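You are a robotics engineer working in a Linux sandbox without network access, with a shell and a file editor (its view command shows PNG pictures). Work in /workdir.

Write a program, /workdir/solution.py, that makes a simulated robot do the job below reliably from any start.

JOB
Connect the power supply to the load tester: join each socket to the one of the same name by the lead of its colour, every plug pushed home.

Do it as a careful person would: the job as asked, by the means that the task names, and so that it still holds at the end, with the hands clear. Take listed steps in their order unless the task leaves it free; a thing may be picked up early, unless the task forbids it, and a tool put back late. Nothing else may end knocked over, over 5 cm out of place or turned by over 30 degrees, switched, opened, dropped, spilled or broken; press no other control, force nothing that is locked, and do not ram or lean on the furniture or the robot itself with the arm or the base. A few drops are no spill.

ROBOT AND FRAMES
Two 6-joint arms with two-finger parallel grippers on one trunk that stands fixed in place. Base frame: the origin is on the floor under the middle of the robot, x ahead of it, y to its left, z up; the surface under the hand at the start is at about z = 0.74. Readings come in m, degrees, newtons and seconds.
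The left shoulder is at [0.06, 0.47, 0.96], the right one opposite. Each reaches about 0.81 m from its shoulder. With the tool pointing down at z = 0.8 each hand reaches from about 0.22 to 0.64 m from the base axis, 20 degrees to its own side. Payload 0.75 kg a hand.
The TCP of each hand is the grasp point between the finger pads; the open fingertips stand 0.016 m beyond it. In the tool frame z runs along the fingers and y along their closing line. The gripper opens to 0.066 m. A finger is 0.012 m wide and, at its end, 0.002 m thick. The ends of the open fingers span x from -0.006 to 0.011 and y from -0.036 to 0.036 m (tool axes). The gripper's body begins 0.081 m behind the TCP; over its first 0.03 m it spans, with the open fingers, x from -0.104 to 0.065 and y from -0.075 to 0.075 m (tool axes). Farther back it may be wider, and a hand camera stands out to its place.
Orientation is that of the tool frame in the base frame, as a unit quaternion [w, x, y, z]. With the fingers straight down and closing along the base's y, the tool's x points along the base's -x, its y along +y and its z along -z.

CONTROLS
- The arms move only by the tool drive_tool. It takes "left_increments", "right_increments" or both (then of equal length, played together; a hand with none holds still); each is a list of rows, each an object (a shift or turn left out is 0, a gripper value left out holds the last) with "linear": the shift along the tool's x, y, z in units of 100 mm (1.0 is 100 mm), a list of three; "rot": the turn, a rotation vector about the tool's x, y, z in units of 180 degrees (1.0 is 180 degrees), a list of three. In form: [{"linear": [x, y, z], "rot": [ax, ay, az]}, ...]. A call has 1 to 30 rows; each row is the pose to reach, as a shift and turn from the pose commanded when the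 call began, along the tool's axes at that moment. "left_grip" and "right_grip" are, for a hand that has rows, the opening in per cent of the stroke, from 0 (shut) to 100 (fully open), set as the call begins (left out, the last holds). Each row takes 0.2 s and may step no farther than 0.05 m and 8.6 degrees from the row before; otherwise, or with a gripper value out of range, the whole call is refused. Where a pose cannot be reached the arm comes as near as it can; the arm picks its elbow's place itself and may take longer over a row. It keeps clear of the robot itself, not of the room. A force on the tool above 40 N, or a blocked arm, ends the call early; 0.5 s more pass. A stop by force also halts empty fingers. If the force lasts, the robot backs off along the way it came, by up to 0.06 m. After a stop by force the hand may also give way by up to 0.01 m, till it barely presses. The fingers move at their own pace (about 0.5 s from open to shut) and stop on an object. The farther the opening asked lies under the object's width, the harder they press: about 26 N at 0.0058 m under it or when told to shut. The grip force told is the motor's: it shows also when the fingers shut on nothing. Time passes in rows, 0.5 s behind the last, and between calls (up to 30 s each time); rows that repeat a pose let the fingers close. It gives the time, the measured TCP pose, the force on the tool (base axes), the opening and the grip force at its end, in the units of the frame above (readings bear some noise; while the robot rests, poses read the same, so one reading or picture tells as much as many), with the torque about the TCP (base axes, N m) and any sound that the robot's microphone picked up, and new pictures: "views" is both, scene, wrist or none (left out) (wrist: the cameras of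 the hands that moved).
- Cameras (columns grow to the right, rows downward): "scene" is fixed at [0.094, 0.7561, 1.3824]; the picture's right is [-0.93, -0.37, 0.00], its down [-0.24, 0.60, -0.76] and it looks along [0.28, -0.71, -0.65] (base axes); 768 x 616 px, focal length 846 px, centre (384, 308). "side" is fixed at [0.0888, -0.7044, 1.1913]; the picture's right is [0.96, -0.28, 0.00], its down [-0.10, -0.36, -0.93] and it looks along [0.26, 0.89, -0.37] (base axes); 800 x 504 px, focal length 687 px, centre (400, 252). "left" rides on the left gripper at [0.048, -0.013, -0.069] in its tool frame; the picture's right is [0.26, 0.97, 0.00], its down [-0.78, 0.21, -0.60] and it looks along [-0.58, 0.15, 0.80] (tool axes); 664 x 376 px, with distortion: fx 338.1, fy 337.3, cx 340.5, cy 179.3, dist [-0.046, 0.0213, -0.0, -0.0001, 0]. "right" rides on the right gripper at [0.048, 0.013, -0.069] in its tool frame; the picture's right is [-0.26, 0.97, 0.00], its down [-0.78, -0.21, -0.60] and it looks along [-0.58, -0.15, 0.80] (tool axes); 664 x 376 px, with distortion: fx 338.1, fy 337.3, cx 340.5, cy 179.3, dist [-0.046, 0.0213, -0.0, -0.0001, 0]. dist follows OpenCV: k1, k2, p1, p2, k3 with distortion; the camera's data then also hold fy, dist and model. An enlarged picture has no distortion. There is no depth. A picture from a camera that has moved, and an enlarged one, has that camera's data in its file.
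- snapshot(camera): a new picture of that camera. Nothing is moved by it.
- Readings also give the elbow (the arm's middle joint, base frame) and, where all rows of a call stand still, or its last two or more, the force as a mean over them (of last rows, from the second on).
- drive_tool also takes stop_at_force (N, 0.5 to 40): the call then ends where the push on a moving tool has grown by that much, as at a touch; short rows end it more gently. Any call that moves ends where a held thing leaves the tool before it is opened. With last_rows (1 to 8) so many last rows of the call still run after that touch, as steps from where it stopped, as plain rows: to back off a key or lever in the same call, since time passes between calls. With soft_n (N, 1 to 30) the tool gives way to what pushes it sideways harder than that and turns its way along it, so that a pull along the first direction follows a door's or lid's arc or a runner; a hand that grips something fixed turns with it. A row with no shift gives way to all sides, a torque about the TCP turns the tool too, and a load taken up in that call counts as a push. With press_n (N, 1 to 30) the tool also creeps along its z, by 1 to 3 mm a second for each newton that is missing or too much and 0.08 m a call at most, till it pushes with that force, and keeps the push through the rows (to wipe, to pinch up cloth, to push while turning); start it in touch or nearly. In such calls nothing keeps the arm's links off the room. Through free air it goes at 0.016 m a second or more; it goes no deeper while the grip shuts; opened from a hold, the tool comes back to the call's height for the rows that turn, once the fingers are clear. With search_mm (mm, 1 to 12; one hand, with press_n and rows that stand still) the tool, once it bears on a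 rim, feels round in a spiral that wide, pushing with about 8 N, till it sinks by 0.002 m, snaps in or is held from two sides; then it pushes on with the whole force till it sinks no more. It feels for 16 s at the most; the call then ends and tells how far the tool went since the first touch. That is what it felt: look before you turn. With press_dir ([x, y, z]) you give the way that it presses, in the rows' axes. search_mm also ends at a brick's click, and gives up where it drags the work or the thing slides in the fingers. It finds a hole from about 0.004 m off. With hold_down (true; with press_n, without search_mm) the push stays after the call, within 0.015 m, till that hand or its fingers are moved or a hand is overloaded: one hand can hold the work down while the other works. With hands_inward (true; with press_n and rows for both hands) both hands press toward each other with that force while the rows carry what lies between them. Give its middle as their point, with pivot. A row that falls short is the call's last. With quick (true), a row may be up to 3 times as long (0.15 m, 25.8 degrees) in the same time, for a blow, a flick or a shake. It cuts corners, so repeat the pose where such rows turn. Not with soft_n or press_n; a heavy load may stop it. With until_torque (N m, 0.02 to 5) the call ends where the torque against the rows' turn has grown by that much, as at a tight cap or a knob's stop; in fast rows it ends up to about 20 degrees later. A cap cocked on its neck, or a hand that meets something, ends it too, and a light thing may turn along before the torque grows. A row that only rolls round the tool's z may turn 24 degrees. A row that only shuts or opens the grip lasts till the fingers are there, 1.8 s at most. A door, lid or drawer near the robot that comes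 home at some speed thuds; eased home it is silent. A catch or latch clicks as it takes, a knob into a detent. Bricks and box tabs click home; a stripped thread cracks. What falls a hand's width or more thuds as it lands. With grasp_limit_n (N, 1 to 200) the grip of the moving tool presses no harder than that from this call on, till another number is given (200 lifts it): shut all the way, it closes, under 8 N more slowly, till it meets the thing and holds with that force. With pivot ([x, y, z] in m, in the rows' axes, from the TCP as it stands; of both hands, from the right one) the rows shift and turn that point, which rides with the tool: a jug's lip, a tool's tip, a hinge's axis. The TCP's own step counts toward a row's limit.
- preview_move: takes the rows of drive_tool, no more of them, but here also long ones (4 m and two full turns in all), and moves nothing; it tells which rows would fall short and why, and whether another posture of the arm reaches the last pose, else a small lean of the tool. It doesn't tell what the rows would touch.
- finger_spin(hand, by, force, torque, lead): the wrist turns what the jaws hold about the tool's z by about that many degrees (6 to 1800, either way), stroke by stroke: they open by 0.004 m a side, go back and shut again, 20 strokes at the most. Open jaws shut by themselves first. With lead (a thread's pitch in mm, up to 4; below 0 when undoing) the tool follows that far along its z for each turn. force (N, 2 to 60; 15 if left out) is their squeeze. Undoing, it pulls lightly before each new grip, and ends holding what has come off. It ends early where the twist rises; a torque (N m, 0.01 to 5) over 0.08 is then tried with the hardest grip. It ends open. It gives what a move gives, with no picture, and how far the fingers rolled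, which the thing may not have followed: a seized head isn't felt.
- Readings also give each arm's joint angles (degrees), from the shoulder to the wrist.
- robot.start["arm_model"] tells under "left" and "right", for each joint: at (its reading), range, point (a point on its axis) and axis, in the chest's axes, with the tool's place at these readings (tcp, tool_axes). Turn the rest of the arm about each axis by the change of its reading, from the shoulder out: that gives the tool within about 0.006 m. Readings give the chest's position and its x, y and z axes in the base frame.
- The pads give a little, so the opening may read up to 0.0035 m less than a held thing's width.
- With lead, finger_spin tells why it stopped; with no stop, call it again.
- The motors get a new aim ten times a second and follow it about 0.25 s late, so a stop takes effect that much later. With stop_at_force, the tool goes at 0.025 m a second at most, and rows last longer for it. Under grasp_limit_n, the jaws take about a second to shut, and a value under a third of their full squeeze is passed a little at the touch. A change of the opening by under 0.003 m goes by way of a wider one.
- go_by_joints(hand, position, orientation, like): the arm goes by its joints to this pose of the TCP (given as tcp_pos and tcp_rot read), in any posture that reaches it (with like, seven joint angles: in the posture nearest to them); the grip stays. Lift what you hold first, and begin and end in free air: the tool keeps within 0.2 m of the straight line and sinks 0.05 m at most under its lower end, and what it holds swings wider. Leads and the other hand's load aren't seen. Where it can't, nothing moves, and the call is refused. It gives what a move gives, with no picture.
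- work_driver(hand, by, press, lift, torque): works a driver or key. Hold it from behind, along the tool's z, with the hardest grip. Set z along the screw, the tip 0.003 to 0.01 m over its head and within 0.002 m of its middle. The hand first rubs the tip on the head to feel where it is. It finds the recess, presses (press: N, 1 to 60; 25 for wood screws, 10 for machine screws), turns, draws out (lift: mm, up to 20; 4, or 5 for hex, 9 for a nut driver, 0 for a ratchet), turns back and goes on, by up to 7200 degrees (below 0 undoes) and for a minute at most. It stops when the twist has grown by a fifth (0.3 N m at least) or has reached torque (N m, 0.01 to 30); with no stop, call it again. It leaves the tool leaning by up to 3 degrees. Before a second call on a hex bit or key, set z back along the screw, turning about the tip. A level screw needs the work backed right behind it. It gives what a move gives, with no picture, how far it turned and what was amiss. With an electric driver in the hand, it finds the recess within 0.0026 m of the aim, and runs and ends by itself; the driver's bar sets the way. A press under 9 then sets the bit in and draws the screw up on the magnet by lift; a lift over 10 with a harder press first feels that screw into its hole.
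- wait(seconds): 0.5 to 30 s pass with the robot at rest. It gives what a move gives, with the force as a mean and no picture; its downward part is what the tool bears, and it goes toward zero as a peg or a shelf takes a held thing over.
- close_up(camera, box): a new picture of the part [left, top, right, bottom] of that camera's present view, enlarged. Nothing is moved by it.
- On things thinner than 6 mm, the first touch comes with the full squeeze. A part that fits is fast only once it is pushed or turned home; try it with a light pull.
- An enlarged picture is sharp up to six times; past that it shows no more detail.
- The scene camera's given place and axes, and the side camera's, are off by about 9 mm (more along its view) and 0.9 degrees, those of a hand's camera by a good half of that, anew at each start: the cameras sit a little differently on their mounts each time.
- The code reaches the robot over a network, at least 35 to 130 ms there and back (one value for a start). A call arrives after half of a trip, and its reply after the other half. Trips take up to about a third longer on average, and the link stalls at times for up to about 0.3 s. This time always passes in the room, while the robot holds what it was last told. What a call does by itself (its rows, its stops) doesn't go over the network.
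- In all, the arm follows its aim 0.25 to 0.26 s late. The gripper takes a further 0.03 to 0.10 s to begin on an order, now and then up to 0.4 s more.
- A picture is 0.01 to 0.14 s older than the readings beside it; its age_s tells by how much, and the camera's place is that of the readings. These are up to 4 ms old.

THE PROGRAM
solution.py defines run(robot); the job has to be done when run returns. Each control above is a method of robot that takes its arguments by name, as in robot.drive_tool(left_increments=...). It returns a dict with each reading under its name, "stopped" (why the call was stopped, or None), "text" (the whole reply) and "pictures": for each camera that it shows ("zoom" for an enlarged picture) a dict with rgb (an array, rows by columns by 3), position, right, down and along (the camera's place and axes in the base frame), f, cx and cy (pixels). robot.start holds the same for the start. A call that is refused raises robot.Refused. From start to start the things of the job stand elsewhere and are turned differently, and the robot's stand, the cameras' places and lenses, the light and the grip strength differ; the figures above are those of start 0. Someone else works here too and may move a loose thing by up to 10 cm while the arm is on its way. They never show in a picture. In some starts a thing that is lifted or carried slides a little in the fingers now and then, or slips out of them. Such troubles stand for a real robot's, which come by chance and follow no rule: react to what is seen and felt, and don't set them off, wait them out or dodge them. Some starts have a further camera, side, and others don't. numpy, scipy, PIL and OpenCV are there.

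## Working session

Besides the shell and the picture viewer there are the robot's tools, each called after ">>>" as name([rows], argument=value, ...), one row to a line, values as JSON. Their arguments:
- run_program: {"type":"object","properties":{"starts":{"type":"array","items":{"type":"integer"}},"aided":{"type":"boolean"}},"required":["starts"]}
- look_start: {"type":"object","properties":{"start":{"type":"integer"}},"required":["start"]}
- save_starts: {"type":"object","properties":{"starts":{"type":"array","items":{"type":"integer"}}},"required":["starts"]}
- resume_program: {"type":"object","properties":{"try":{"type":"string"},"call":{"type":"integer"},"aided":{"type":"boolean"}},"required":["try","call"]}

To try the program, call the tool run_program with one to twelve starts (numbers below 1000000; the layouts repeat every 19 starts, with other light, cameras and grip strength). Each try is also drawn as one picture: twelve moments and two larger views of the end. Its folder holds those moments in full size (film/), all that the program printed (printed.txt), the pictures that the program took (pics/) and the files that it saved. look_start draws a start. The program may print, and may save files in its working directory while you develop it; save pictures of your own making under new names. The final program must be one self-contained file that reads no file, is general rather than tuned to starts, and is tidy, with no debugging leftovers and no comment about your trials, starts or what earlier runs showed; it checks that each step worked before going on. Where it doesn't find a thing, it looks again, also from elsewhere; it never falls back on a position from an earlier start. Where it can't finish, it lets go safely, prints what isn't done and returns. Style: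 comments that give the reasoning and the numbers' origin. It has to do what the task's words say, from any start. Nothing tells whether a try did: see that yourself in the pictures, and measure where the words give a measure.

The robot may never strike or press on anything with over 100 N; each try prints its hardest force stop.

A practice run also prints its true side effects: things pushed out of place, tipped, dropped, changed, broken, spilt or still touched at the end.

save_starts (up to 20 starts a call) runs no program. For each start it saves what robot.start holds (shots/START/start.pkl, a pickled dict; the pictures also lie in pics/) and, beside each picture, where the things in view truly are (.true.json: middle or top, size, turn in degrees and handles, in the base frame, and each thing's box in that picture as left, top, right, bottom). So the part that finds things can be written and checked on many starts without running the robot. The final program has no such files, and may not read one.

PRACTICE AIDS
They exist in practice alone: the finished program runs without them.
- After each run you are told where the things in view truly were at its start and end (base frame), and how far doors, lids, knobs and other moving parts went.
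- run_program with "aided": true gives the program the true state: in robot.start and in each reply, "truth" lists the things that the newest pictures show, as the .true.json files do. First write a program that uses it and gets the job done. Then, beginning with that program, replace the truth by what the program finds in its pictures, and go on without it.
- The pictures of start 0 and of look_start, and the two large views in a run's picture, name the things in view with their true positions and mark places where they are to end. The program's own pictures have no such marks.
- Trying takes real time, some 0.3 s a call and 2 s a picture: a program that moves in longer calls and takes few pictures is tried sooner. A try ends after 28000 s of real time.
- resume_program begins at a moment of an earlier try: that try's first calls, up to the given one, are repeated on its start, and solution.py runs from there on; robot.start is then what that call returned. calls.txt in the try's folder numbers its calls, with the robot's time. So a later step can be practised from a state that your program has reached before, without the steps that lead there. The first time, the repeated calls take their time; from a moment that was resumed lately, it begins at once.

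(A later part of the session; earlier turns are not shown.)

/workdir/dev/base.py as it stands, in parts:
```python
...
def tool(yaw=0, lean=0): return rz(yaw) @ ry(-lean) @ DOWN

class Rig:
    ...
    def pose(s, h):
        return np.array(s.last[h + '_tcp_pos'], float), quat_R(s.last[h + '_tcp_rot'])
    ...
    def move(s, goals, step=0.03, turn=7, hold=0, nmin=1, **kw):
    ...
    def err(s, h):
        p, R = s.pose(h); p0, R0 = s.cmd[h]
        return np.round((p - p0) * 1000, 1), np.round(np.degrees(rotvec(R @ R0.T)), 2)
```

```bash
cd /workdir; ls runs/002_start0 runs/002_start0/pics; cat runs/002_start0/calls.txt | cut -c1-200; head -c 5000 runs/002_start0/printed.txt
```

```text
runs/002_start0:
calls.txt
film
film.png
pics
printed.txt
solution.py

runs/002_start0/pics:
000_left.json
000_left.png
000_right.json
000_right.png
000_scene.json
000_scene.png
000_side.json
000_side.png
001_left.json
001_left.png
001_right.json
001_right.png
001_scene.json
001_scene.png
002_zoom.json
002_zoom.png
003_zoom.json
003_zoom.png
004_left.json
004_left.png
004_right.json
004_right.png
004_scene.json
004_scene.png
005_zoom.json
005_zoom.png
006_zoom.json
006_zoom.png
007_zoom.json
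007_zoom.png
008_zoom.json
008_zoom.png
009_zoom.json
009_zoom.png
010_zoom.json
010_zoom.png
011_zoom.json
011_zoom.png
012_zoom.json
012_zoom.png
013_left.json
013_left.png
013_right.json
013_right.png
013_scene.json
013_scene.png
014_zoom.json
014_zoom.png
1 2.5 s drive_tool
2 2.6 s close_up
3 2.6 s close_up
4 4.1 s drive_tool
5 4.2 s close_up
6 4.3 s close_up
7 4.4 s close_up
8 4.4 s close_up
9 4.5 s close_up
10 4.6 s close_up
11 4.6 s close_up
12 4.7 s close_up
13 6.5 s drive_tool
14 6.6 s close_up
dict_keys(['stopped', 'text', 'time_s', 'left_tcp_pos', 'left_tcp_rot', 'left_force', 'left_moment', 'left_width', 'left_gripper_force', 'left_joint angles', 'left_elbow', 'right_tcp_pos', 'right_tcp_rot', 'right_force', 'right_moment', 'right_width', 'right_gripper_force', 'right_joint angles', 'right_elbow', 'chest position', 'chest axes', 'truth', 'pictures', 'arm_model'])
time_s: 2.5
left_tcp_pos: [0.4209, 0.2103, 0.876]
left_tcp_rot: [0.172, -0.003, 0.985, 0.0]
left_force: [0.4, 0.6, 1.3]
left_moment: [0.05, 0.03, -0.01]
left_width: 0.0661
left_gripper_force: 0.0
left_joint angles: [41.5, 16.5, 0.0, 107.2, -19.3, 42.9, 54.5]
left_elbow: [0.1699, 0.375, 1.2313]
right_tcp_pos: [0.4015, -0.0394, 0.8672]
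right_tcp_rot: [0.172, 0.002, 0.985, 0.004]
right_force: [-0.4, 0.5, 0.8]
right_moment: [-0.05, 0.06, -0.07]
right_width: 0.066
right_gripper_force: 0.1
right_joint angles: [57.5, 37.2, 0.0, 73.8, -19.1, 59.1, 66.2]
right_elbow: [0.1823, -0.2765, 1.1637]
left joints allow a turn about the tool's z of: [230.0, -120.0]
right joints allow a turn about the tool's z of: [100.0, -240.0]
chest position: [-0.0001, -0.0, 0.9601]
chest axes: [[1.0, 0.0, 0.0], [0.0, 1.0, 0.0], [0.0, 0.0, 1.0]]
(array([0.9, 0.3, 6. ]), array([-0.06,  0.19,  0.34])) (array([1.5, 0.6, 7.2]), array([ 0.49,  0.19, -0.15]))
dict_keys(['stopped', 'text', 'time_s', 'left_tcp_pos', 'left_tcp_rot', 'left_force', 'left_moment', 'left_width', 'left_gripper_force', 'left_joint angles', 'left_elbow', 'right_tcp_pos', 'right_tcp_rot', 'right_force', 'right_moment', 'right_width', 'right_gripper_force', 'right_joint angles', 'right_elbow', "left joints allow a turn about the tool's z of", "right joints allow a turn about the tool's z of", 'chest position', 'chest axes', 'truth', 'pictures'])
{'position': array([0.3528, 0.1981, 0.9255]), 'right': array([-0.2453,  0.9656, -0.0859]), 'down': array([0.5276, 0.2073, 0.8238]), 'along': array([ 0.8133,  0.1568, -0.5604]), 'f': 663.4, 'cx': 341.0, 'cy': 359.3, 'age_s': 0.034, 'rgb': (377, 664, 3)}
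1.96 times; it has an f, cx and cy of its own
{'position': array([ 0.3332, -0.0264,  0.9144]), 'right': array([0.2437, 0.9651, 0.096 ]), 'down': array([ 0.5266, -0.2147,  0.8226]), 'along': array([ 0.8145, -0.15  , -0.5605]), 'f': 663.4, 'cx': 341.0, 'cy': 359.3, 'age_s': 0.034, 'rgb': (377, 664, 3)}
time_s: 4.1
left_tcp_pos: [0.4617, 0.2077, 0.8038]
left_tcp_rot: [0.26, 0.0, 0.965, 0.0]
left_force: [0.9, -0.1, 1.2]
left_moment: [0.07, 0.04, 0.05]
left_width: 0.0661
left_gripper_force: 0.0
left_joint angles: [41.1, 28.3, 0.0, 108.7, -46.5, 27.0, 80.1]
left_elbow: [0.2071, 0.3413, 1.1947]
right_tcp_pos: [0.4558, -0.0396, 0.8026]
right_tcp_rot: [0.255, 0.007, 0.967, -0.001]
right_force: [-7.6, -4.8, 3.3]
right_moment: [-0.3, 0.02, -0.28]
right_width: 0.066
right_gripper_force: 0.1
right_joint angles: [55.4, 47.2, 0.0, 71.3, -32.7, 48.9, 75.2]
right_elbow: [0.2069, -0.2552, 1.1217]
left joints allow a turn about the tool's z of: [250.0, -90.0]
right joints allow a turn about the tool's z of: [100.0, -250.0]
chest position: [-0.0003, -0.0001, 0.9601]
chest axes: [[1.0, 0.0, 0.0002], [0.0, 1.0, 0.0001], [-0.0002, -0.0001, 1.0]]
(array([ 1.7, -2.3,  3.8]), array([-0.  , -0.16,  0.  ])) (array([-4.2,  0.4,  2.6]), array([ 0.1 ,  0.45, -0.8 ]))
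{'position': array([0.3855, 0.1958, 0.8408]), 'right': array([-0.2204,  0.967 , -0.1278]), 'down': array([0.3711, 0.2042, 0.9059]), 'along': array([ 0.902 ,  0.1523, -0.4038]), 'f': 663.4, 'cx': 341.0, 'cy': 359.3, 'age_s': 0.035, 'rgb': (377, 664, 3)}
{'position': array([ 0.3803, -0.0256,  0.8378]), 'right': array([0.2359, 0.9633, 0.1279]), 'down': array([ 0.3799, -0.2126,  0.9002]), 'along': array([ 0.8944, -0.1637, -0.4161]), 'f': 663.4, 'cx': 341.0, 'cy': 359.3, 'age_s': 0.025, 'rgb': (377, 664, 3)}
{'position': array([0.3855, 0.1958, 0.8408]), 'right': array([-0.2204,  0.967 , -0.1277]), 'down': array([0.3711, 0.2042, 0.9059]), 'along': array([ 0.902 ,  0.1523, -0.4038]), 'f': 329.8, 'cx': 340.4, 'cy': 179.6, 'age_s': 0.045, 'rgb': (377, 664, 3)}
{'position': array([0.094 , 0.7561, 1.3824]), 'right': array([-0.9277, -0.3733,  0.    ]), 'down': array([-0.2412,  0.5994, -0.7633]), 'along': array([ 0.2849, -0.7081, -0.6461]), 'f': 4343.9, 'cx': 1046.2, 'cy': -574.9, 'age_s': 0.069, 'rgb': (616, 768, 3)}
{'position': array([0.094 , 0.7561, 1.3824]), 'right': array([-0.9277, -0.3733,  0.    ]), 'down': array([-0.2412,  0.5994, -0.7633]), 'along': array([ 0.2849, -0.7081, -0.6461]), 'f': 3475.2, 'cx': 277.2, 'cy': -459.9, 'age_s': 0.073, 'rgb': (616, 768, 3)}
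{'position': array([0.094 , 0.7561, 1.3824]), 'right': array([-0.9277, -0.3733,  0.    ]), 'down': array([-0.2412,  0.5994, -0.7633]), 'along': array([ 0.2849, -0.7081, -0.6461]), 'f': 3475.2, 'cx': 1016.4, 'cy': -8.2, 'age_s': 0.086, 'rgb': (616, 768, 3)}
{'position': array([ 0.0888, -0.7044,  1.1913]), 'right': array([ 0.96  , -0.2801,  0.    ]), 'down': array([-0.1045, -0.3581, -0.9278]), 'along': array([ 0.2599,  0.8907, -0
```

```bash
cd /workdir; cat > dev/mont.py <<'EOF'
import sys, cv2, numpy as np, glob
def mont(files, out, cols=2, flip=False, w=None):
    ims=[]
    for f in files:
        im=cv2.imread(f) if isinstance(f,str) else f
        if flip: im=np.ascontiguousarray(im[::-1,::-1])
        if w: im=cv2.resize(im,(w,int(im.shape[0]*w/im.shape[1])),interpolation=cv2.INTER_AREA)
        if isinstance(f,str): cv2.putText(im,f.split('/')[-1][:-4],(5,15),0,0.5,(255,0,255),1)
        ims.append(im)
    H=max(i.shape[0] for i in ims); W=max(i.shape[1] for i in ims)
    rows=(len(ims)+cols-1)//cols
    M=np.zeros((rows*H,cols*W,3),np.uint8)
    for k,i in enumerate(ims): M[k//cols*H:k//cols*H+i.shape[0],k%cols*W:k%cols*W+i.shape[1]]=i
    cv2.imwrite(out,M)
if __name__=='__main__':
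    d=sys.argv[1]; cols=int(sys.argv[2]); flip='f' in sys.argv[3]
    w=''.join(c for c in sys.argv[3] if c.isdigit())
    fs=[]
    for a in sys.argv[4:]: fs+=sorted(glob.glob(f'{d}/pics/{a}*.png'))
    mont(fs,'v/m.jpg',cols,flip,int(w) if w else None)
EOF
python3 dev/mont.py runs/002_start0 2 f 001_l 001_r 002 003 004_l 004_r 005 006; cp v/m.jpg v/m1.jpg; python3 dev/mont.py runs/002_start0 3 n 008 009 010 011 012 014
```

```text
(no output)
```

View /workdir/v/m1.jpg

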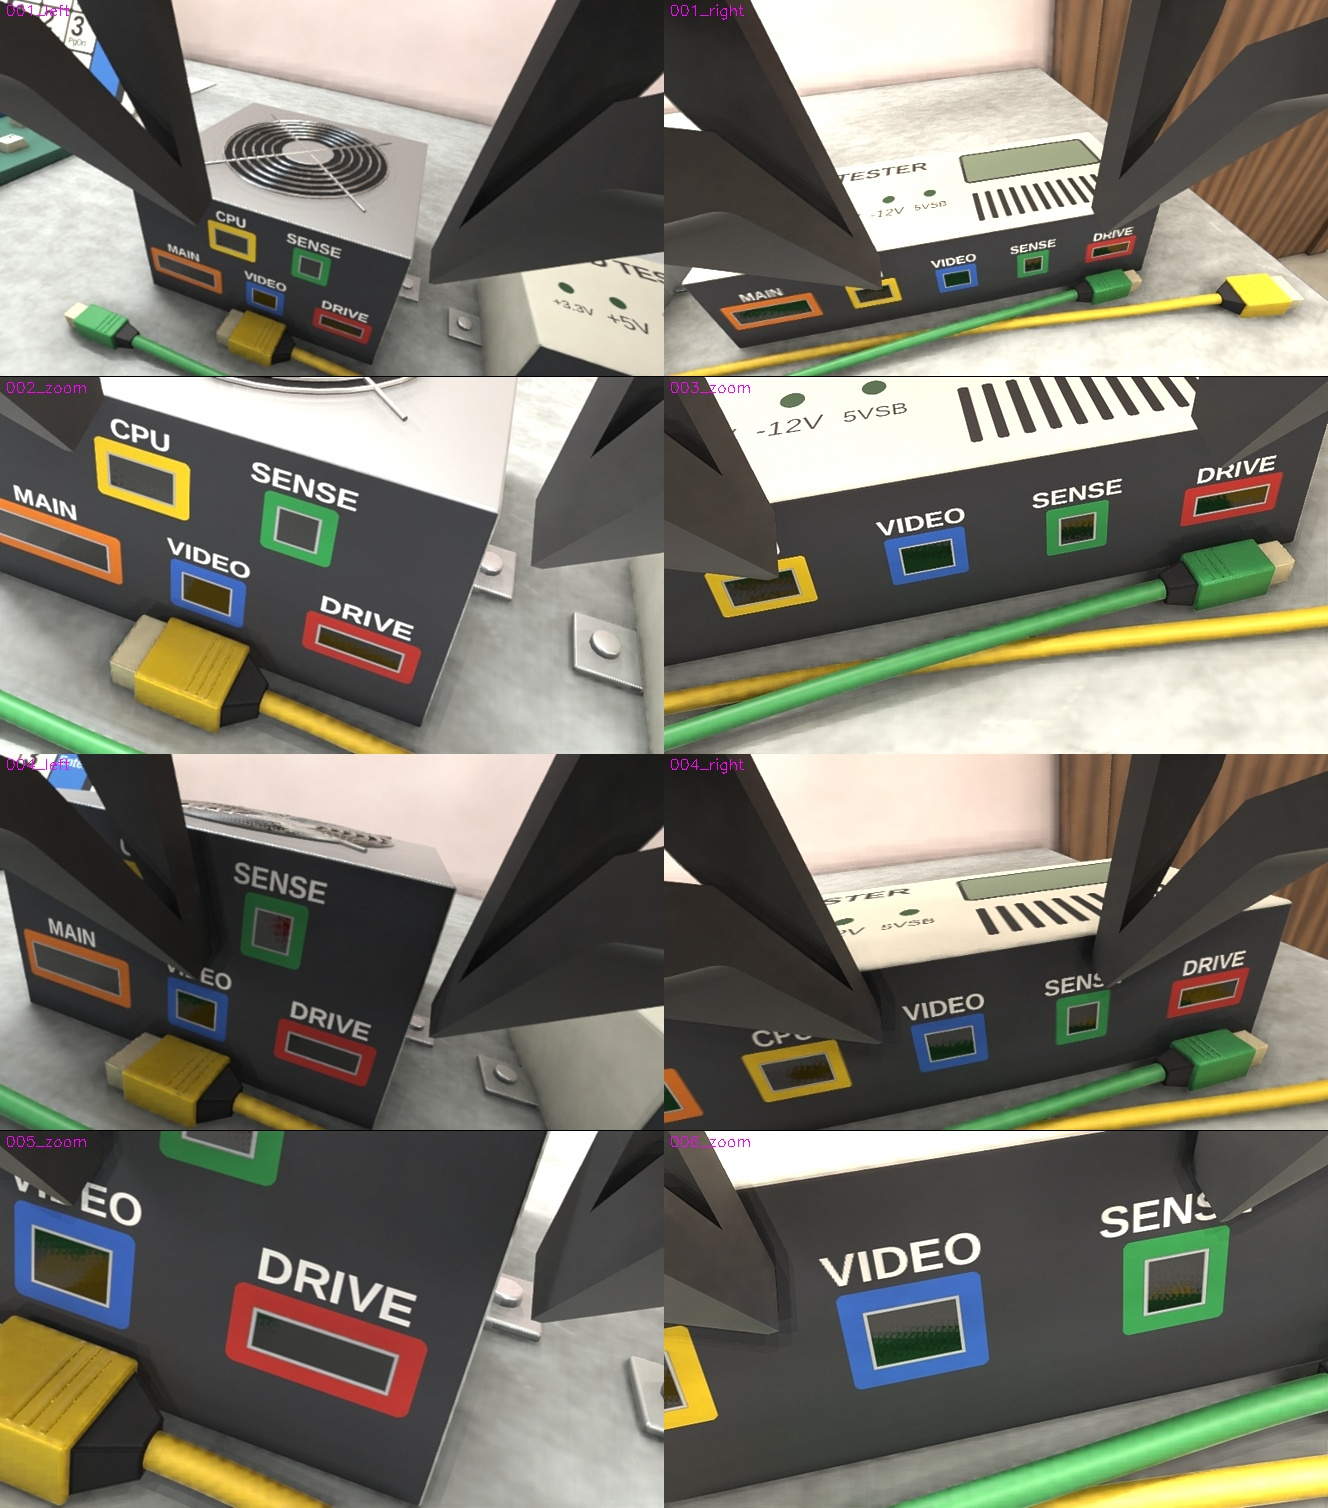

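View /workdir/v/m.jpg

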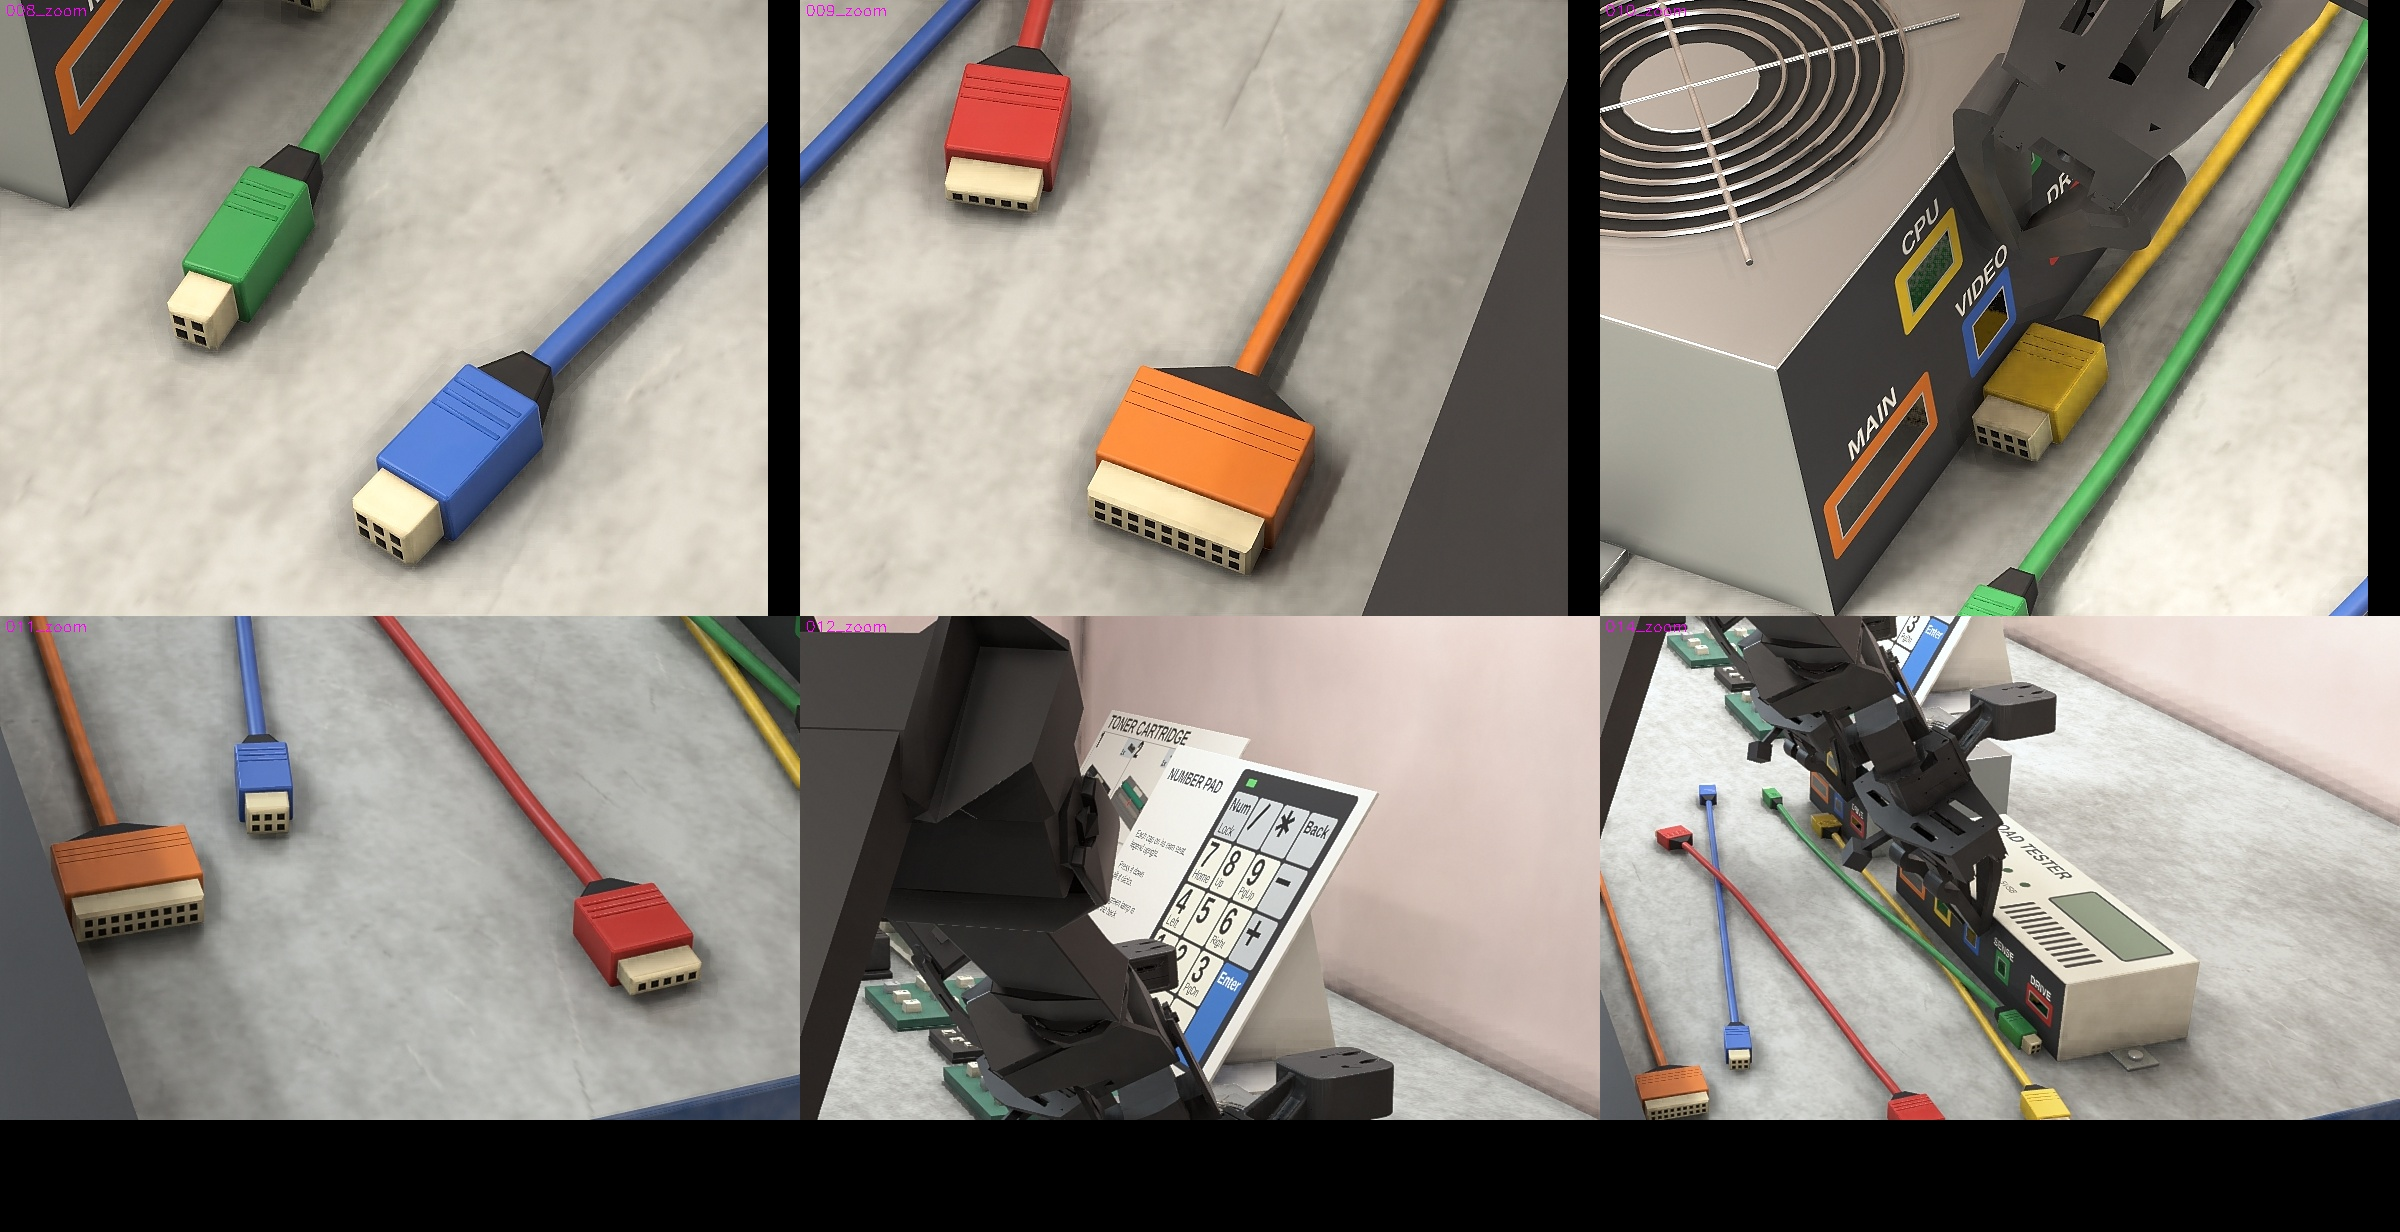

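```bash
cd /workdir; python3 - <<'EOF'
import cv2, numpy as np
a=cv2.imread('runs/002_start0/pics/005_zoom.png')[::-1,::-1]
b=cv2.imread('runs/002_start0/pics/001_left.png')[::-1,::-1]
A=cv2.resize(a[130:300,210:440],None,fx=4,fy=4,interpolation=cv2.INTER_NEAREST)
B=cv2.resize(b[200:370,150:380],None,fx=4,fy=4,interpolation=cv2.INTER_NEAREST)
cv2.imwrite('v/m.png',np.hstack([A,B]))
print(a[210,215:262].tolist())
EOF
python3 -c "import mujoco" ; python3 -c "import matplotlib"; python3 -c "import numba"; python3 -c "import skimage"; python3 -c "import torch"; which gcc
```

```text
[[67, 64, 65], [65, 62, 63], [66, 64, 65], [63, 62, 63], [64, 63, 64], [64, 63, 64], [65, 64, 65], [64, 62, 64], [64, 63, 65], [63, 62, 69], [57, 57, 82], [58, 60, 120], [60, 64, 162], [55, 60, 181], [51, 56, 185], [53, 57, 188], [51, 56, 186], [50, 55, 185], [52, 57, 187], [51, 56, 186], [51, 57, 186], [53, 58, 187], [52, 56, 186], [52, 57, 188], [51, 56, 186], [51, 56, 187], [51, 56, 186], [52, 57, 187], [51, 56, 186], [50, 55, 184], [55, 60, 179], [63, 68, 162], [104, 106, 165], [158, 160, 184], [181, 182, 186], [186, 187, 185], [157, 158, 157], [99, 101, 100], [57, 59, 58], [51, 53, 53], [51, 53, 53], [51, 53, 54], [52, 54, 54], [51, 53, 53], [51, 53, 54], [52, 55, 55], [51, 54, 53]]Traceback (most recent call last):
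  File "<string>", line 1, in <module>
    import matplotlib
ModuleNotFoundError: No module named 'matplotlib'
Traceback (most recent call last):
  File "<string>", line 1, in <module>
    import numba
ModuleNotFoundError: No module named 'numba'
Traceback (most recent call last):
  File "<string>", line 1, in <module>
    import skimage
ModuleNotFoundError: No module named 'skimage'
Traceback (most recent call last):
  File "<string>", line 1, in <module>
    import torch
ModuleNotFoundError: No module named 'torch'
which: no gcc in (/usr/local/sbin:/usr/local/bin:/usr/sbin:/usr/bin:/sbin:/bin)
```

View /workdir/v/m.png

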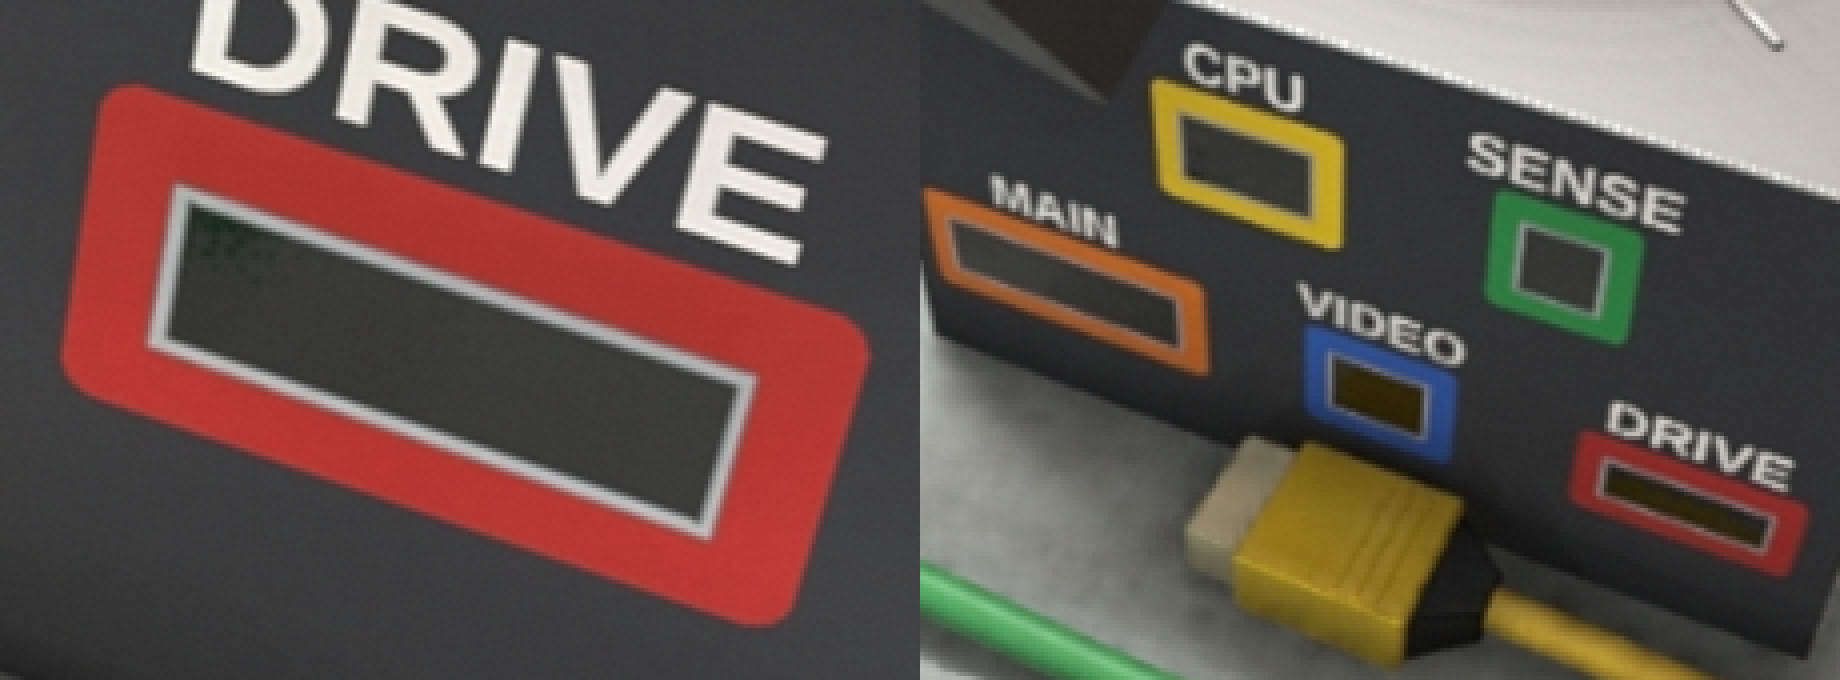

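```bash
cd /workdir; cat > dev/e2.py <<'EOF'
def run(robot):
    g = Rig(robot)
    def zoom(cam, box):
        return robot.close_up(camera=cam, box=[int(b) for b in box])
    def around(cam, P, half):
        c = robot.start['pictures'][cam]; d = P - c['position']; z = d @ c['along']
        u = c['cx'] + c['f'] * (d @ c['right']) / z; v = c['cy'] + c['f'] * (d @ c['down']) / z
        h = c['f'] * half / z; H, W = c['rgb'].shape[:2]
        return zoom(cam, [max(0, u - h), max(0, v - h), min(W, u + h), min(H, v + h)])
    T = {}
    for t in robot.start['truth']:
        if 'plug' in t['name']: T.setdefault(t['name'].split()[0], []).append(t['centre'])
    ym = np.mean([c[1] for v in T.values() for c in v])
    print(ym)
    yl, yr = ym + 0.14, ym - 0.11
    for (x, z, dy, lean, yaw) in [(0.36, 0.90, 0, 20, 0), (0.40, 0.84, 0, 30, 0), (0.38, 0.83, 0.03, 35, -10), (0.38, 0.86, -0.03, 25, 10)]:
        r = g.move({'left': (np.array([x, yl + dy, z]), tool(yaw, lean)), 'right': (np.array([x, yr + dy, z]), tool(yaw, lean))}, views='wrist')
        print(g.err('left'), g.err('right'))
    # small steps
    for h in ('left', 'right'):
        for ax in range(3):
            out = []
            for d in [1, 1, 1, 1, 1, -1, -1, -1, -1, -1, -1, -1, 1, 1]:
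                p, R = g.cmd[h]; p = p.copy(); p[ax] += d * 0.001
                q0 = g.pose(h)[0]
                g.move({h: (p, R)})
                out.append(np.round((g.pose(h)[0] - q0) * 1000, 1).tolist())
            print(h, ax, out)
    print(g.last['time_s'])
    # finger profiles
    P = np.array([0.36, -0.12, 0.90])
    c = robot.start['pictures']['side']['position']; d = P - c; d /= np.linalg.norm(d)
    zt = np.array([0, 0, -1.]); zt = zt - d * (zt @ d); zt /= np.linalg.norm(zt)
    R = np.column_stack([np.cross(d, zt), d, zt])
    g.move({'right': (P, R), 'left': (np.array([0.33, 0.3, 0.98]), tool())}, right_grip=0, left_grip=100)
    print(g.last['text'])
    around('side', P - 0.05 * zt, 0.11)
    R = np.column_stack([-d, np.cross(d, zt), zt])
    g.move({'right': (P, R)}, right_grip=30)
    print(g.last['text'])
    around('side', P - 0.05 * zt, 0.11)
    around('side', P - 0.01 * zt, 0.05)
EOF
cat dev/base.py dev/e2.py > solution.py
```

```text
(no output)
```

>>> run_program(starts=[5,10], aided=true)

```text
start 5: the program ran to its end; ended at 81 s after 93 calls; force stops 0; side effects: none; picture: runs/003_start5/film.png
truly, at the start (base frame, m): orange test lead middle [0.229, 0.083, 0.744]; orange block plug middle [0.232, 0.304, 0.746], turned -1.0 degrees; orange block plug middle [0.226, -0.138, 0.746], turned 179.0 degrees; blue test lead middle [0.3, 0.12, 0.744]; blue block plug middle [0.318, 0.34, 0.746], turned -4.0 degrees; blue block plug middle [0.275, -0.1, 0.746], turned 171.0 degrees; red test lead middle [0.309, -0.015, 0.744]; red block plug middle [0.333, 0.205, 0.746], turned -7.0 degrees; red block plug middle [0.278, -0.233, 0.746], turned 169.0 degrees; yellow test lead middle [0.379, 0.109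, 0.744]; yellow block plug middle [0.406, 0.328, 0.746], turned -7.0 degrees; yellow block plug middle [0.352, -0.111, 0.746], turned 173.0 degrees; green test lead middle [0.425, 0.031, 0.744]; green block plug middle [0.436, 0.252, 0.746], turned -3.0 degrees; green block plug middle [0.413, -0.189, 0.746], turned 177.0 degrees
truly, at the end (base frame, m): orange test lead middle [0.229, 0.083, 0.744]; orange block plug middle [0.232, 0.304, 0.746], turned -1.0 degrees; orange block plug middle [0.226, -0.138, 0.746], turned 179.0 degrees; blue test lead middle [0.3, 0.12, 0.744]; blue block plug middle [0.318, 0.34, 0.746], turned -4.0 degrees; blue block plug middle [0.275, -0.1, 0.746], turned 171.0 degrees; red test lead middle [0.309, -0.015, 0.744]; red block plug middle [0.333, 0.205, 0.746], turned -7.0 degrees; red block plug middle [0.278, -0.233, 0.746], turned 169.0 degrees; yellow test lead middle [0.379, 0.109, 0.744]; yellow block plug middle [0.406, 0.328, 0.746], turned -7.0 degrees; yellow block plug middle [0.352, -0.111, 0.746], turned 173.0 degrees; green test lead middle [0.425, 0.031, 0.744]; green block plug middle [0.436, 0.252, 0.746], turned -3.0 degrees; green block plug middle [0.413, -0.189, 0.746], turned 177.0 degrees; five key cap middle [0.542, 0.488, 0.754], turned -90.0 degrees
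 0.1], [0.2, -0.1, 0.1], [0.2, -0.3, 0.1], [0.3, -0.4, -0.1], [0.2, -0.6, 0.1], [0.2, -0.4, 0.0], [0.0, 0.0, 0.0]]
right 0 [[0.2, -0.2, 0.1], [0.7, -0.6, 0.0], [1.3, -0.8, 0.3], [1.1, -1.1, 0.0], [1.2, -0.7, 0.0], [0.2, 0.5, 0.5], [0.1, 0.0, 0.0], [-0.6, 0.5, 0.1], [-0.7, 0.7, 0.0], [-1.5, 1.2, -0.1], [-0.2, 0.0, -0.1], [-1.2, -0.5, -1.0], [0.0, -0.1, 0.0], [-0.1, 0.0, 0.0]]
right 1 [[0.1, 0.0, 0.2], [0.2, 0.3, 0.3], [0.0, 0.4, 0.6], [0.9, 1.2, 1.8], [-0.1, 1.7, 1.3], [0.0, 0.2, 0.1], [0.0, 0.1, 0.1], [0.0, 0.0, 0.0], [-0.4, -0.4, -0.7], [0.0, -1.0, -1.1], [-0.5, -1.6, -1.5], [-0.5, -1.2, -1.9], [0.0, -0.1, 0.0], [0.0, -0.1, 0.1]]
right 2 [[0.0, 0.0, 0.1], [-0.2, -0.4, 0.1], [-0.2, -0.3, 0.1], [-0.1, -0.2, 0.2], [0.0, 0.1, 0.2], [0.2, -0.1, 0.4], [0.1, 0.1, 0.2], [0.1, 0.1, 0.2], [0.0, 0.0, 0.2], [0.2, 0.4, 0.2], [-0.2, 0.4, 0.0], [0.7, 0.7, 0.4], [0.1, 0.2, 0.0], [0.0, 0.0, 0.1]]
74.9
time_s: 77.1
left_tcp_pos: [0.3271, 0.3003, 0.973]
left_tcp_rot: [-0.005, 0.001, 1.0, 0.003]
left_force: [-0.4, -1.6, -1.5]
left_moment: [-0.03, -0.09, -0.01]
left_width: 0.066
left_gripper_force: 0.0
left_joint angles: [32.4, -5.0, 0.0, 112.7, 0.0, 73.0, 32.3]
left_elbow: [0.0887, 0.4524, 1.2662]
right_tcp_pos: [0.3601, -0.119, 0.902]
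right_tcp_rot: [-0.033, 0.099, 0.941, -0.323]
right_force: [-2.1, -4.1, -1.0]
right_moment: [0.06, -0.04, -0.01]
right_width: 0.0
right_gripper_force: 24.0
right_joint angles: [55.4, 52.7, 0.0, 44.0, -15.6, 118.1, 64.3]
right_elbow: [0.2187, -0.2452, 1.0979]
left joints allow a turn about the tool's z of: [200.0, -140.0]
right joints allow a turn about the tool's z of: [110.0, -240.0]
chest position: [-0.0001, -0.0001, 0.9602]
chest axes: [[1.0, 0.0, 0.0], [0.0, 1.0, 0.0], [0.0, 0.0, 1.0]]
time_s: 80.5
left_tcp_pos: [0.327, 0.3003, 0.9741]
left_tcp_rot: [-0.005, 0.001, 1.0, 0.003]
left_force: [-0.3, 0.0, -1.6]
left_moment: [-0.01, -0.1, 0.0]
left_width: 0.066
left_gripper_force: 0.2
left_joint angles: [32.4, -5.1, 0.0, 112.6, 0.1, 73.1, 32.2]
left_elbow: [0.0887, 0.4524, 1.2662]
right_tcp_pos: [0.3604, -0.1189, 0.8997]
right_tcp_rot: [-0.254, -0.591, 0.737, -0.206]
right_force: [1.7, 1.9, 0.8]
right_moment: [-0.06, 0.05, -0.03]
right_width: 0.0201
right_gripper_force: 0.1
right_joint angles: [55.3, 53.2, 0.0, 43.5, -15.6, 118.4, -25.3]
right_elbow: [0.2174, -0.2421, 1.0943]
right joints allow a turn about the tool's z of: [200.0, -150.0]
chest position: [-0.0001, -0.0001, 0.9602]
chest axes: [[1.0, 0.0, 0.0], [0.0, 1.0, 0.0], [0.0, 0.0, 1.0]]

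start 10: the program ran to its end; ended at 81 s after 93 calls; force stops 0; side effects: none; picture: runs/003_start10/film.png
truly, at the start (base frame, m): orange test lead middle [0.233, -0.032, 0.744]; orange block plug middle [0.223, 0.189, 0.746], turned 2.0 degrees; orange block plug middle [0.242, -0.253, 0.746], turned -177.0 degrees; blue test lead middle [0.286, 0.109, 0.744]; blue block plug middle [0.271, 0.329, 0.746], turned 4.0 degrees; blue block plug middle [0.3, -0.112, 0.746], turned -176.0 degrees; red test lead middle [0.321, -0.018, 0.744]; red block plug middle [0.327, 0.202, 0.746], turned -2.0 degrees; red block plug middle [0.315, -0.239, 0.746], turned 178.0 degrees; yellow test lead middle [0.446, 0.08, 0.744]; yellow block plug middle [0.443, 0.301, 0.746], turned 1.0 degrees; yellow block plug middle [0.449, -0.141, 0.746], turned -179.0 degrees; green test lead middle [0.416, -0.003, 0.744]; green block plug middle [0.408, 0.218, 0.746], turned 2.0 degrees; green block plug middle [0.423, -0.224, 0.746], turned -178.0 degrees
truly, at the end (base frame, m): orange test lead middle [0.233, -0.032, 0.744]; orange block plug middle [0.223, 0.189, 0.746], turned 2.0 degrees; orange block plug middle [0.242, -0.253, 0.746], turned -177.0 degrees; blue test lead middle [0.286, 0.109, 0.744]; blue block plug middle [0.271, 0.329, 0.746], turned 4.0 degrees; blue block plug middle [0.3, -0.112, 0.746], turned -176.0 degrees; red test lead middle [0.321, -0.018, 0.744]; red block plug middle [0.327, 0.202, 0.746], turned -2.0 degrees; red block plug middle [0.315, -0.239, 0.746], turned 178.0 degrees; yellow test lead middle [0.446, 0.08, 0.744]; yellow block plug middle [0.443, 0.301, 0.746], turned 1.0 degrees; yellow block plug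 middle [0.449, -0.141, 0.746], turned -179.0 degrees; green test lead middle [0.416, -0.003, 0.744]; green block plug middle [0.408, 0.218, 0.746], turned 2.0 degrees; green block plug middle [0.423, -0.224, 0.746], turned -178.0 degrees; one key cap middle [0.5, 0.488, 0.754], turned -90.0 degrees
 -0.1, 0.0], [-0.1, -0.3, 0.1], [0.1, -0.5, 0.2], [0.2, -0.3, 0.1], [0.3, -0.3, 0.0], [0.0, -0.1, 0.0], [0.0, 0.0, -0.1]]
right 0 [[0.0, 0.0, 0.0], [0.1, 0.0, 0.1], [1.7, -1.4, 0.1], [0.2, 0.7, 0.9], [1.7, -0.6, 0.8], [0.1, 0.1, 0.2], [-0.2, 0.6, 0.1], [-1.6, 1.1, -0.1], [-0.5, 0.9, 0.1], [-0.1, 0.1, 0.0], [-1.5, 0.4, -0.4], [-0.7, 0.3, -0.2], [-0.1, -0.1, 0.0], [-0.4, -0.4, -0.5]]
right 1 [[0.3, 0.1, -0.1], [0.0, 0.0, 0.1], [0.1, -0.1, 0.1], [0.3, 0.6, 0.8], [0.6, 0.7, 1.3], [-0.1, 0.4, 0.1], [0.0, 0.0, 0.0], [0.0, 0.1, 0.0], [0.0, -0.1, -0.1], [0.3, -0.7, -0.6], [-0.8, -0.8, -1.0], [0.2, -0.9, -0.7], [0.0, -0.1, 0.0], [0.0, 0.0, 0.0]]
right 2 [[0.0, 0.0, 0.0], [-0.1, -0.7, 0.0], [-0.2, -0.2, 0.1], [-0.1, 0.0, 0.0], [0.0, -0.4, 0.0], [0.0, 0.0, 0.2], [0.1, 0.1, 0.1], [0.0, 0.0, 0.2], [-0.2, 0.3, 0.3], [0.3, 0.5, 0.1], [0.2, 0.4, 0.1], [0.6, 0.9, 0.0], [0.0, -0.1, 0.0], [0.0, 0.0, -0.1]]
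71.9
time_s: 77.1
left_tcp_pos: [0.3279, 0.2983, 0.9748]
left_tcp_rot: [-0.006, 0.001, 1.0, 0.003]
left_force: [1.1, 0.3, -1.5]
left_moment: [-0.03, -0.06, 0.03]
left_width: 0.0659
left_gripper_force: 0.1
left_joint angles: [32.6, -4.8, 0.0, 112.1, 0.1, 73.4, 32.3]
left_elbow: [0.0891, 0.4515, 1.2644]
right_tcp_pos: [0.3592, -0.12, 0.8909]
right_tcp_rot: [-0.566, 0.655, 0.377, -0.331]
right_force: [4.3, 2.2, -2.7]
right_moment: [-0.03, 0.01, 0.04]
right_width: 0.0003
right_gripper_force: 22.0
right_joint angles: [28.1, 55.6, 0.0, 67.0, 64.4, 111.6, 140.5]
right_elbow: [0.3108, -0.3382, 1.0786]
left joints allow a turn about the tool's z of: [200.0, -140.0]
right joints allow a turn about the tool's z of: [30.0, -310.0]
chest position: [-0.0001, 0.0001, 0.9599]
chest axes: [[1.0, 0.0, 0.0], [0.0, 1.0, 0.0], [0.0, 0.0, 1.0]]
time_s: 80.4
left_tcp_pos: [0.3282, 0.2985, 0.9756]
left_tcp_rot: [-0.006, 0.001, 1.0, 0.003]
left_force: [0.7, -0.4, -0.9]
left_moment: [-0.05, -0.08, -0.01]
left_width: 0.0659
left_gripper_force: 0.0
left_joint angles: [32.5, -4.8, 0.0, 112.0, 0.1, 73.6, 32.3]
left_elbow: [0.0875, 0.4521, 1.2611]
right_tcp_pos: [0.3592, -0.1192, 0.895]
right_tcp_rot: [-0.635, 0.201, 0.727, 0.167]
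right_force: [1.8, 0.9, -1.4]
right_moment: [0.0, -0.02, 0.04]
right_width: 0.02
right_gripper_force: 0.0
right_joint angles: [28.1, 55.0, 0.0, 67.5, 65.0, 111.4, 51.2]
right_elbow: [0.3117, -0.3359, 1.0835]
right joints allow a turn about the tool's z of: [120.0, -220.0]
chest position: [-0.0001, 0.0001, 0.9599]
chest axes: [[1.0, 0.0, 0.0], [0.0, 1.0, 0.0], [0.0, 0.0, 1.0]]
```

```bash
cd /workdir; ls runs; head -c 6000 runs/003_start5/printed.txt
```

```text
002_start0
003_start10
003_start5
0.0658
(array([-0.5, -0.8,  5.9]), array([-0.72, -0.04,  0.11])) (array([ 0.3, -1.3,  5.6]), array([ 0.04,  0.19, -0.23]))
(array([-0.2, -2.5,  5.3]), array([-0.53, -0.13,  0.21])) (array([1.5, 1.8, 7.4]), array([ 0.72, -0.13, -0.04]))
(array([ 0.7, -2. , -2. ]), array([0.1 , 0.45, 0.64])) (array([-2.1, -0.5,  3.4]), array([0.01, 0.31, 0.13]))
(array([0.8, 0.1, 2.5]), array([-0.02, -0.17,  0.22])) (array([-0.5,  0.8, -7.1]), array([-0.79,  0.24, -0.18]))
left 0 [[-0.2, 0.1, -0.5], [0.0, -0.1, 0.1], [0.0, 0.1, -0.7], [0.7, -0.2, 0.1], [1.8, 0.3, 0.0], [0.1, -0.1, 0.0], [0.1, 0.0, 0.0], [-0.2, -0.2, 0.0], [-0.1, -0.2, -0.1], [-1.1, -0.5, -0.1], [-1.3, -1.1, -0.1], [-1.5, 1.3, -1.7], [-0.1, 0.1, -0.1], [0.0, 0.0, 0.0]]
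left 1 [[0.1, 0.1, 0.0], [0.2, 0.2, 0.1], [0.8, 0.5, 0.1], [0.0, 1.1, -0.7], [0.0, 1.3, -0.9], [0.0, 0.1, 0.0], [0.0, 0.0, 0.0], [0.0, 0.0, 0.0], [-0.3, -0.4, 0.1], [0.1, -1.0, 1.0], [-0.2, -0.4, 0.1], [0.3, -1.0, 0.9], [0.0, -0.1, 0.0], [0.0, -0.1, 0.1]]
left 2 [[0.0, 0.0, 0.0], [0.0, 0.0, 0.0], [-0.1, 0.4, 0.0], [-0.7, 0.6, 0.0], [-0.2, 0.1, 0.1], [0.1, -0.1, 0.2], [0.1, -0.1, 0.1], [0.1, -0.4, 0.1], [0.2, -0.1, 0.1], [0.2, -0.3, 0.1], [0.3, -0.4, -0.1], [0.2, -0.6, 0.1], [0.2, -0.4, 0.0], [0.0, 0.0, 0.0]]
right 0 [[0.2, -0.2, 0.1], [0.7, -0.6, 0.0], [1.3, -0.8, 0.3], [1.1, -1.1, 0.0], [1.2, -0.7, 0.0], [0.2, 0.5, 0.5], [0.1, 0.0, 0.0], [-0.6, 0.5, 0.1], [-0.7, 0.7, 0.0], [-1.5, 1.2, -0.1], [-0.2, 0.0, -0.1], [-1.2, -0.5, -1.0], [0.0, -0.1, 0.0], [-0.1, 0.0, 0.0]]
right 1 [[0.1, 0.0, 0.2], [0.2, 0.3, 0.3], [0.0, 0.4, 0.6], [0.9, 1.2, 1.8], [-0.1, 1.7, 1.3], [0.0, 0.2, 0.1], [0.0, 0.1, 0.1], [0.0, 0.0, 0.0], [-0.4, -0.4, -0.7], [0.0, -1.0, -1.1], [-0.5, -1.6, -1.5], [-0.5, -1.2, -1.9], [0.0, -0.1, 0.0], [0.0, -0.1, 0.1]]
right 2 [[0.0, 0.0, 0.1], [-0.2, -0.4, 0.1], [-0.2, -0.3, 0.1], [-0.1, -0.2, 0.2], [0.0, 0.1, 0.2], [0.2, -0.1, 0.4], [0.1, 0.1, 0.2], [0.1, 0.1, 0.2], [0.0, 0.0, 0.2], [0.2, 0.4, 0.2], [-0.2, 0.4, 0.0], [0.7, 0.7, 0.4], [0.1, 0.2, 0.0], [0.0, 0.0, 0.1]]
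74.9
time_s: 77.1
left_tcp_pos: [0.3271, 0.3003, 0.973]
left_tcp_rot: [-0.005, 0.001, 1.0, 0.003]
left_force: [-0.4, -1.6, -1.5]
left_moment: [-0.03, -0.09, -0.01]
left_width: 0.066
left_gripper_force: 0.0
left_joint angles: [32.4, -5.0, 0.0, 112.7, 0.0, 73.0, 32.3]
left_elbow: [0.0887, 0.4524, 1.2662]
right_tcp_pos: [0.3601, -0.119, 0.902]
right_tcp_rot: [-0.033, 0.099, 0.941, -0.323]
right_force: [-2.1, -4.1, -1.0]
right_moment: [0.06, -0.04, -0.01]
right_width: 0.0
right_gripper_force: 24.0
right_joint angles: [55.4, 52.7, 0.0, 44.0, -15.6, 118.1, 64.3]
right_elbow: [0.2187, -0.2452, 1.0979]
left joints allow a turn about the tool's z of: [200.0, -140.0]
right joints allow a turn about the tool's z of: [110.0, -240.0]
chest position: [-0.0001, -0.0001, 0.9602]
chest axes: [[1.0, 0.0, 0.0], [0.0, 1.0, 0.0], [0.0, 0.0, 1.0]]
time_s: 80.5
left_tcp_pos: [0.327, 0.3003, 0.9741]
left_tcp_rot: [-0.005, 0.001, 1.0, 0.003]
left_force: [-0.3, 0.0, -1.6]
left_moment: [-0.01, -0.1, 0.0]
left_width: 0.066
left_gripper_force: 0.2
left_joint angles: [32.4, -5.1, 0.0, 112.6, 0.1, 73.1, 32.2]
left_elbow: [0.0887, 0.4524, 1.2662]
right_tcp_pos: [0.3604, -0.1189, 0.8997]
right_tcp_rot: [-0.254, -0.591, 0.737, -0.206]
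right_force: [1.7, 1.9, 0.8]
right_moment: [-0.06, 0.05, -0.03]
right_width: 0.0201
right_gripper_force: 0.1
right_joint angles: [55.3, 53.2, 0.0, 43.5, -15.6, 118.4, -25.3]
right_elbow: [0.2174, -0.2421, 1.0943]
right joints allow a turn about the tool's z of: [200.0, -150.0]
chest position: [-0.0001, -0.0001, 0.9602]
chest axes: [[1.0, 0.0, 0.0], [0.0, 1.0, 0.0], [0.0, 0.0, 1.0]]
```

```bash
cd /workdir; ls runs/003_start5/pics | grep png | tr '\n' ' '; python3 dev/mont.py runs/003_start5 4 f500 001 002 003 004; cp v/m.jpg v/m1.jpg; python3 dev/mont.py runs/003_start5 3 n 090 092 093
```

```text
000_left.png 000_right.png 000_scene.png 000_side.png 001_left.png 001_right.png 002_left.png 002_right.png 003_left.png 003_right.png 004_left.png 004_right.png 103_zoom.png 106_zoom.png 107_zoom.png Traceback (most recent call last):
  File "/workdir/dev/mont.py", line 20, in <module>
    mont(fs,'v/m.jpg',cols,flip,int(w) if w else None)
    ~~~~^^^^^^^^^^^^^^^^^^^^^^^^^^^^^^^^^^^^^^^^^^^^^^
  File "/workdir/dev/mont.py", line 10, in mont
    H=max(i.shape[0] for i in ims); W=max(i.shape[1] for i in ims)
ValueError: max() iterable argument is empty
```

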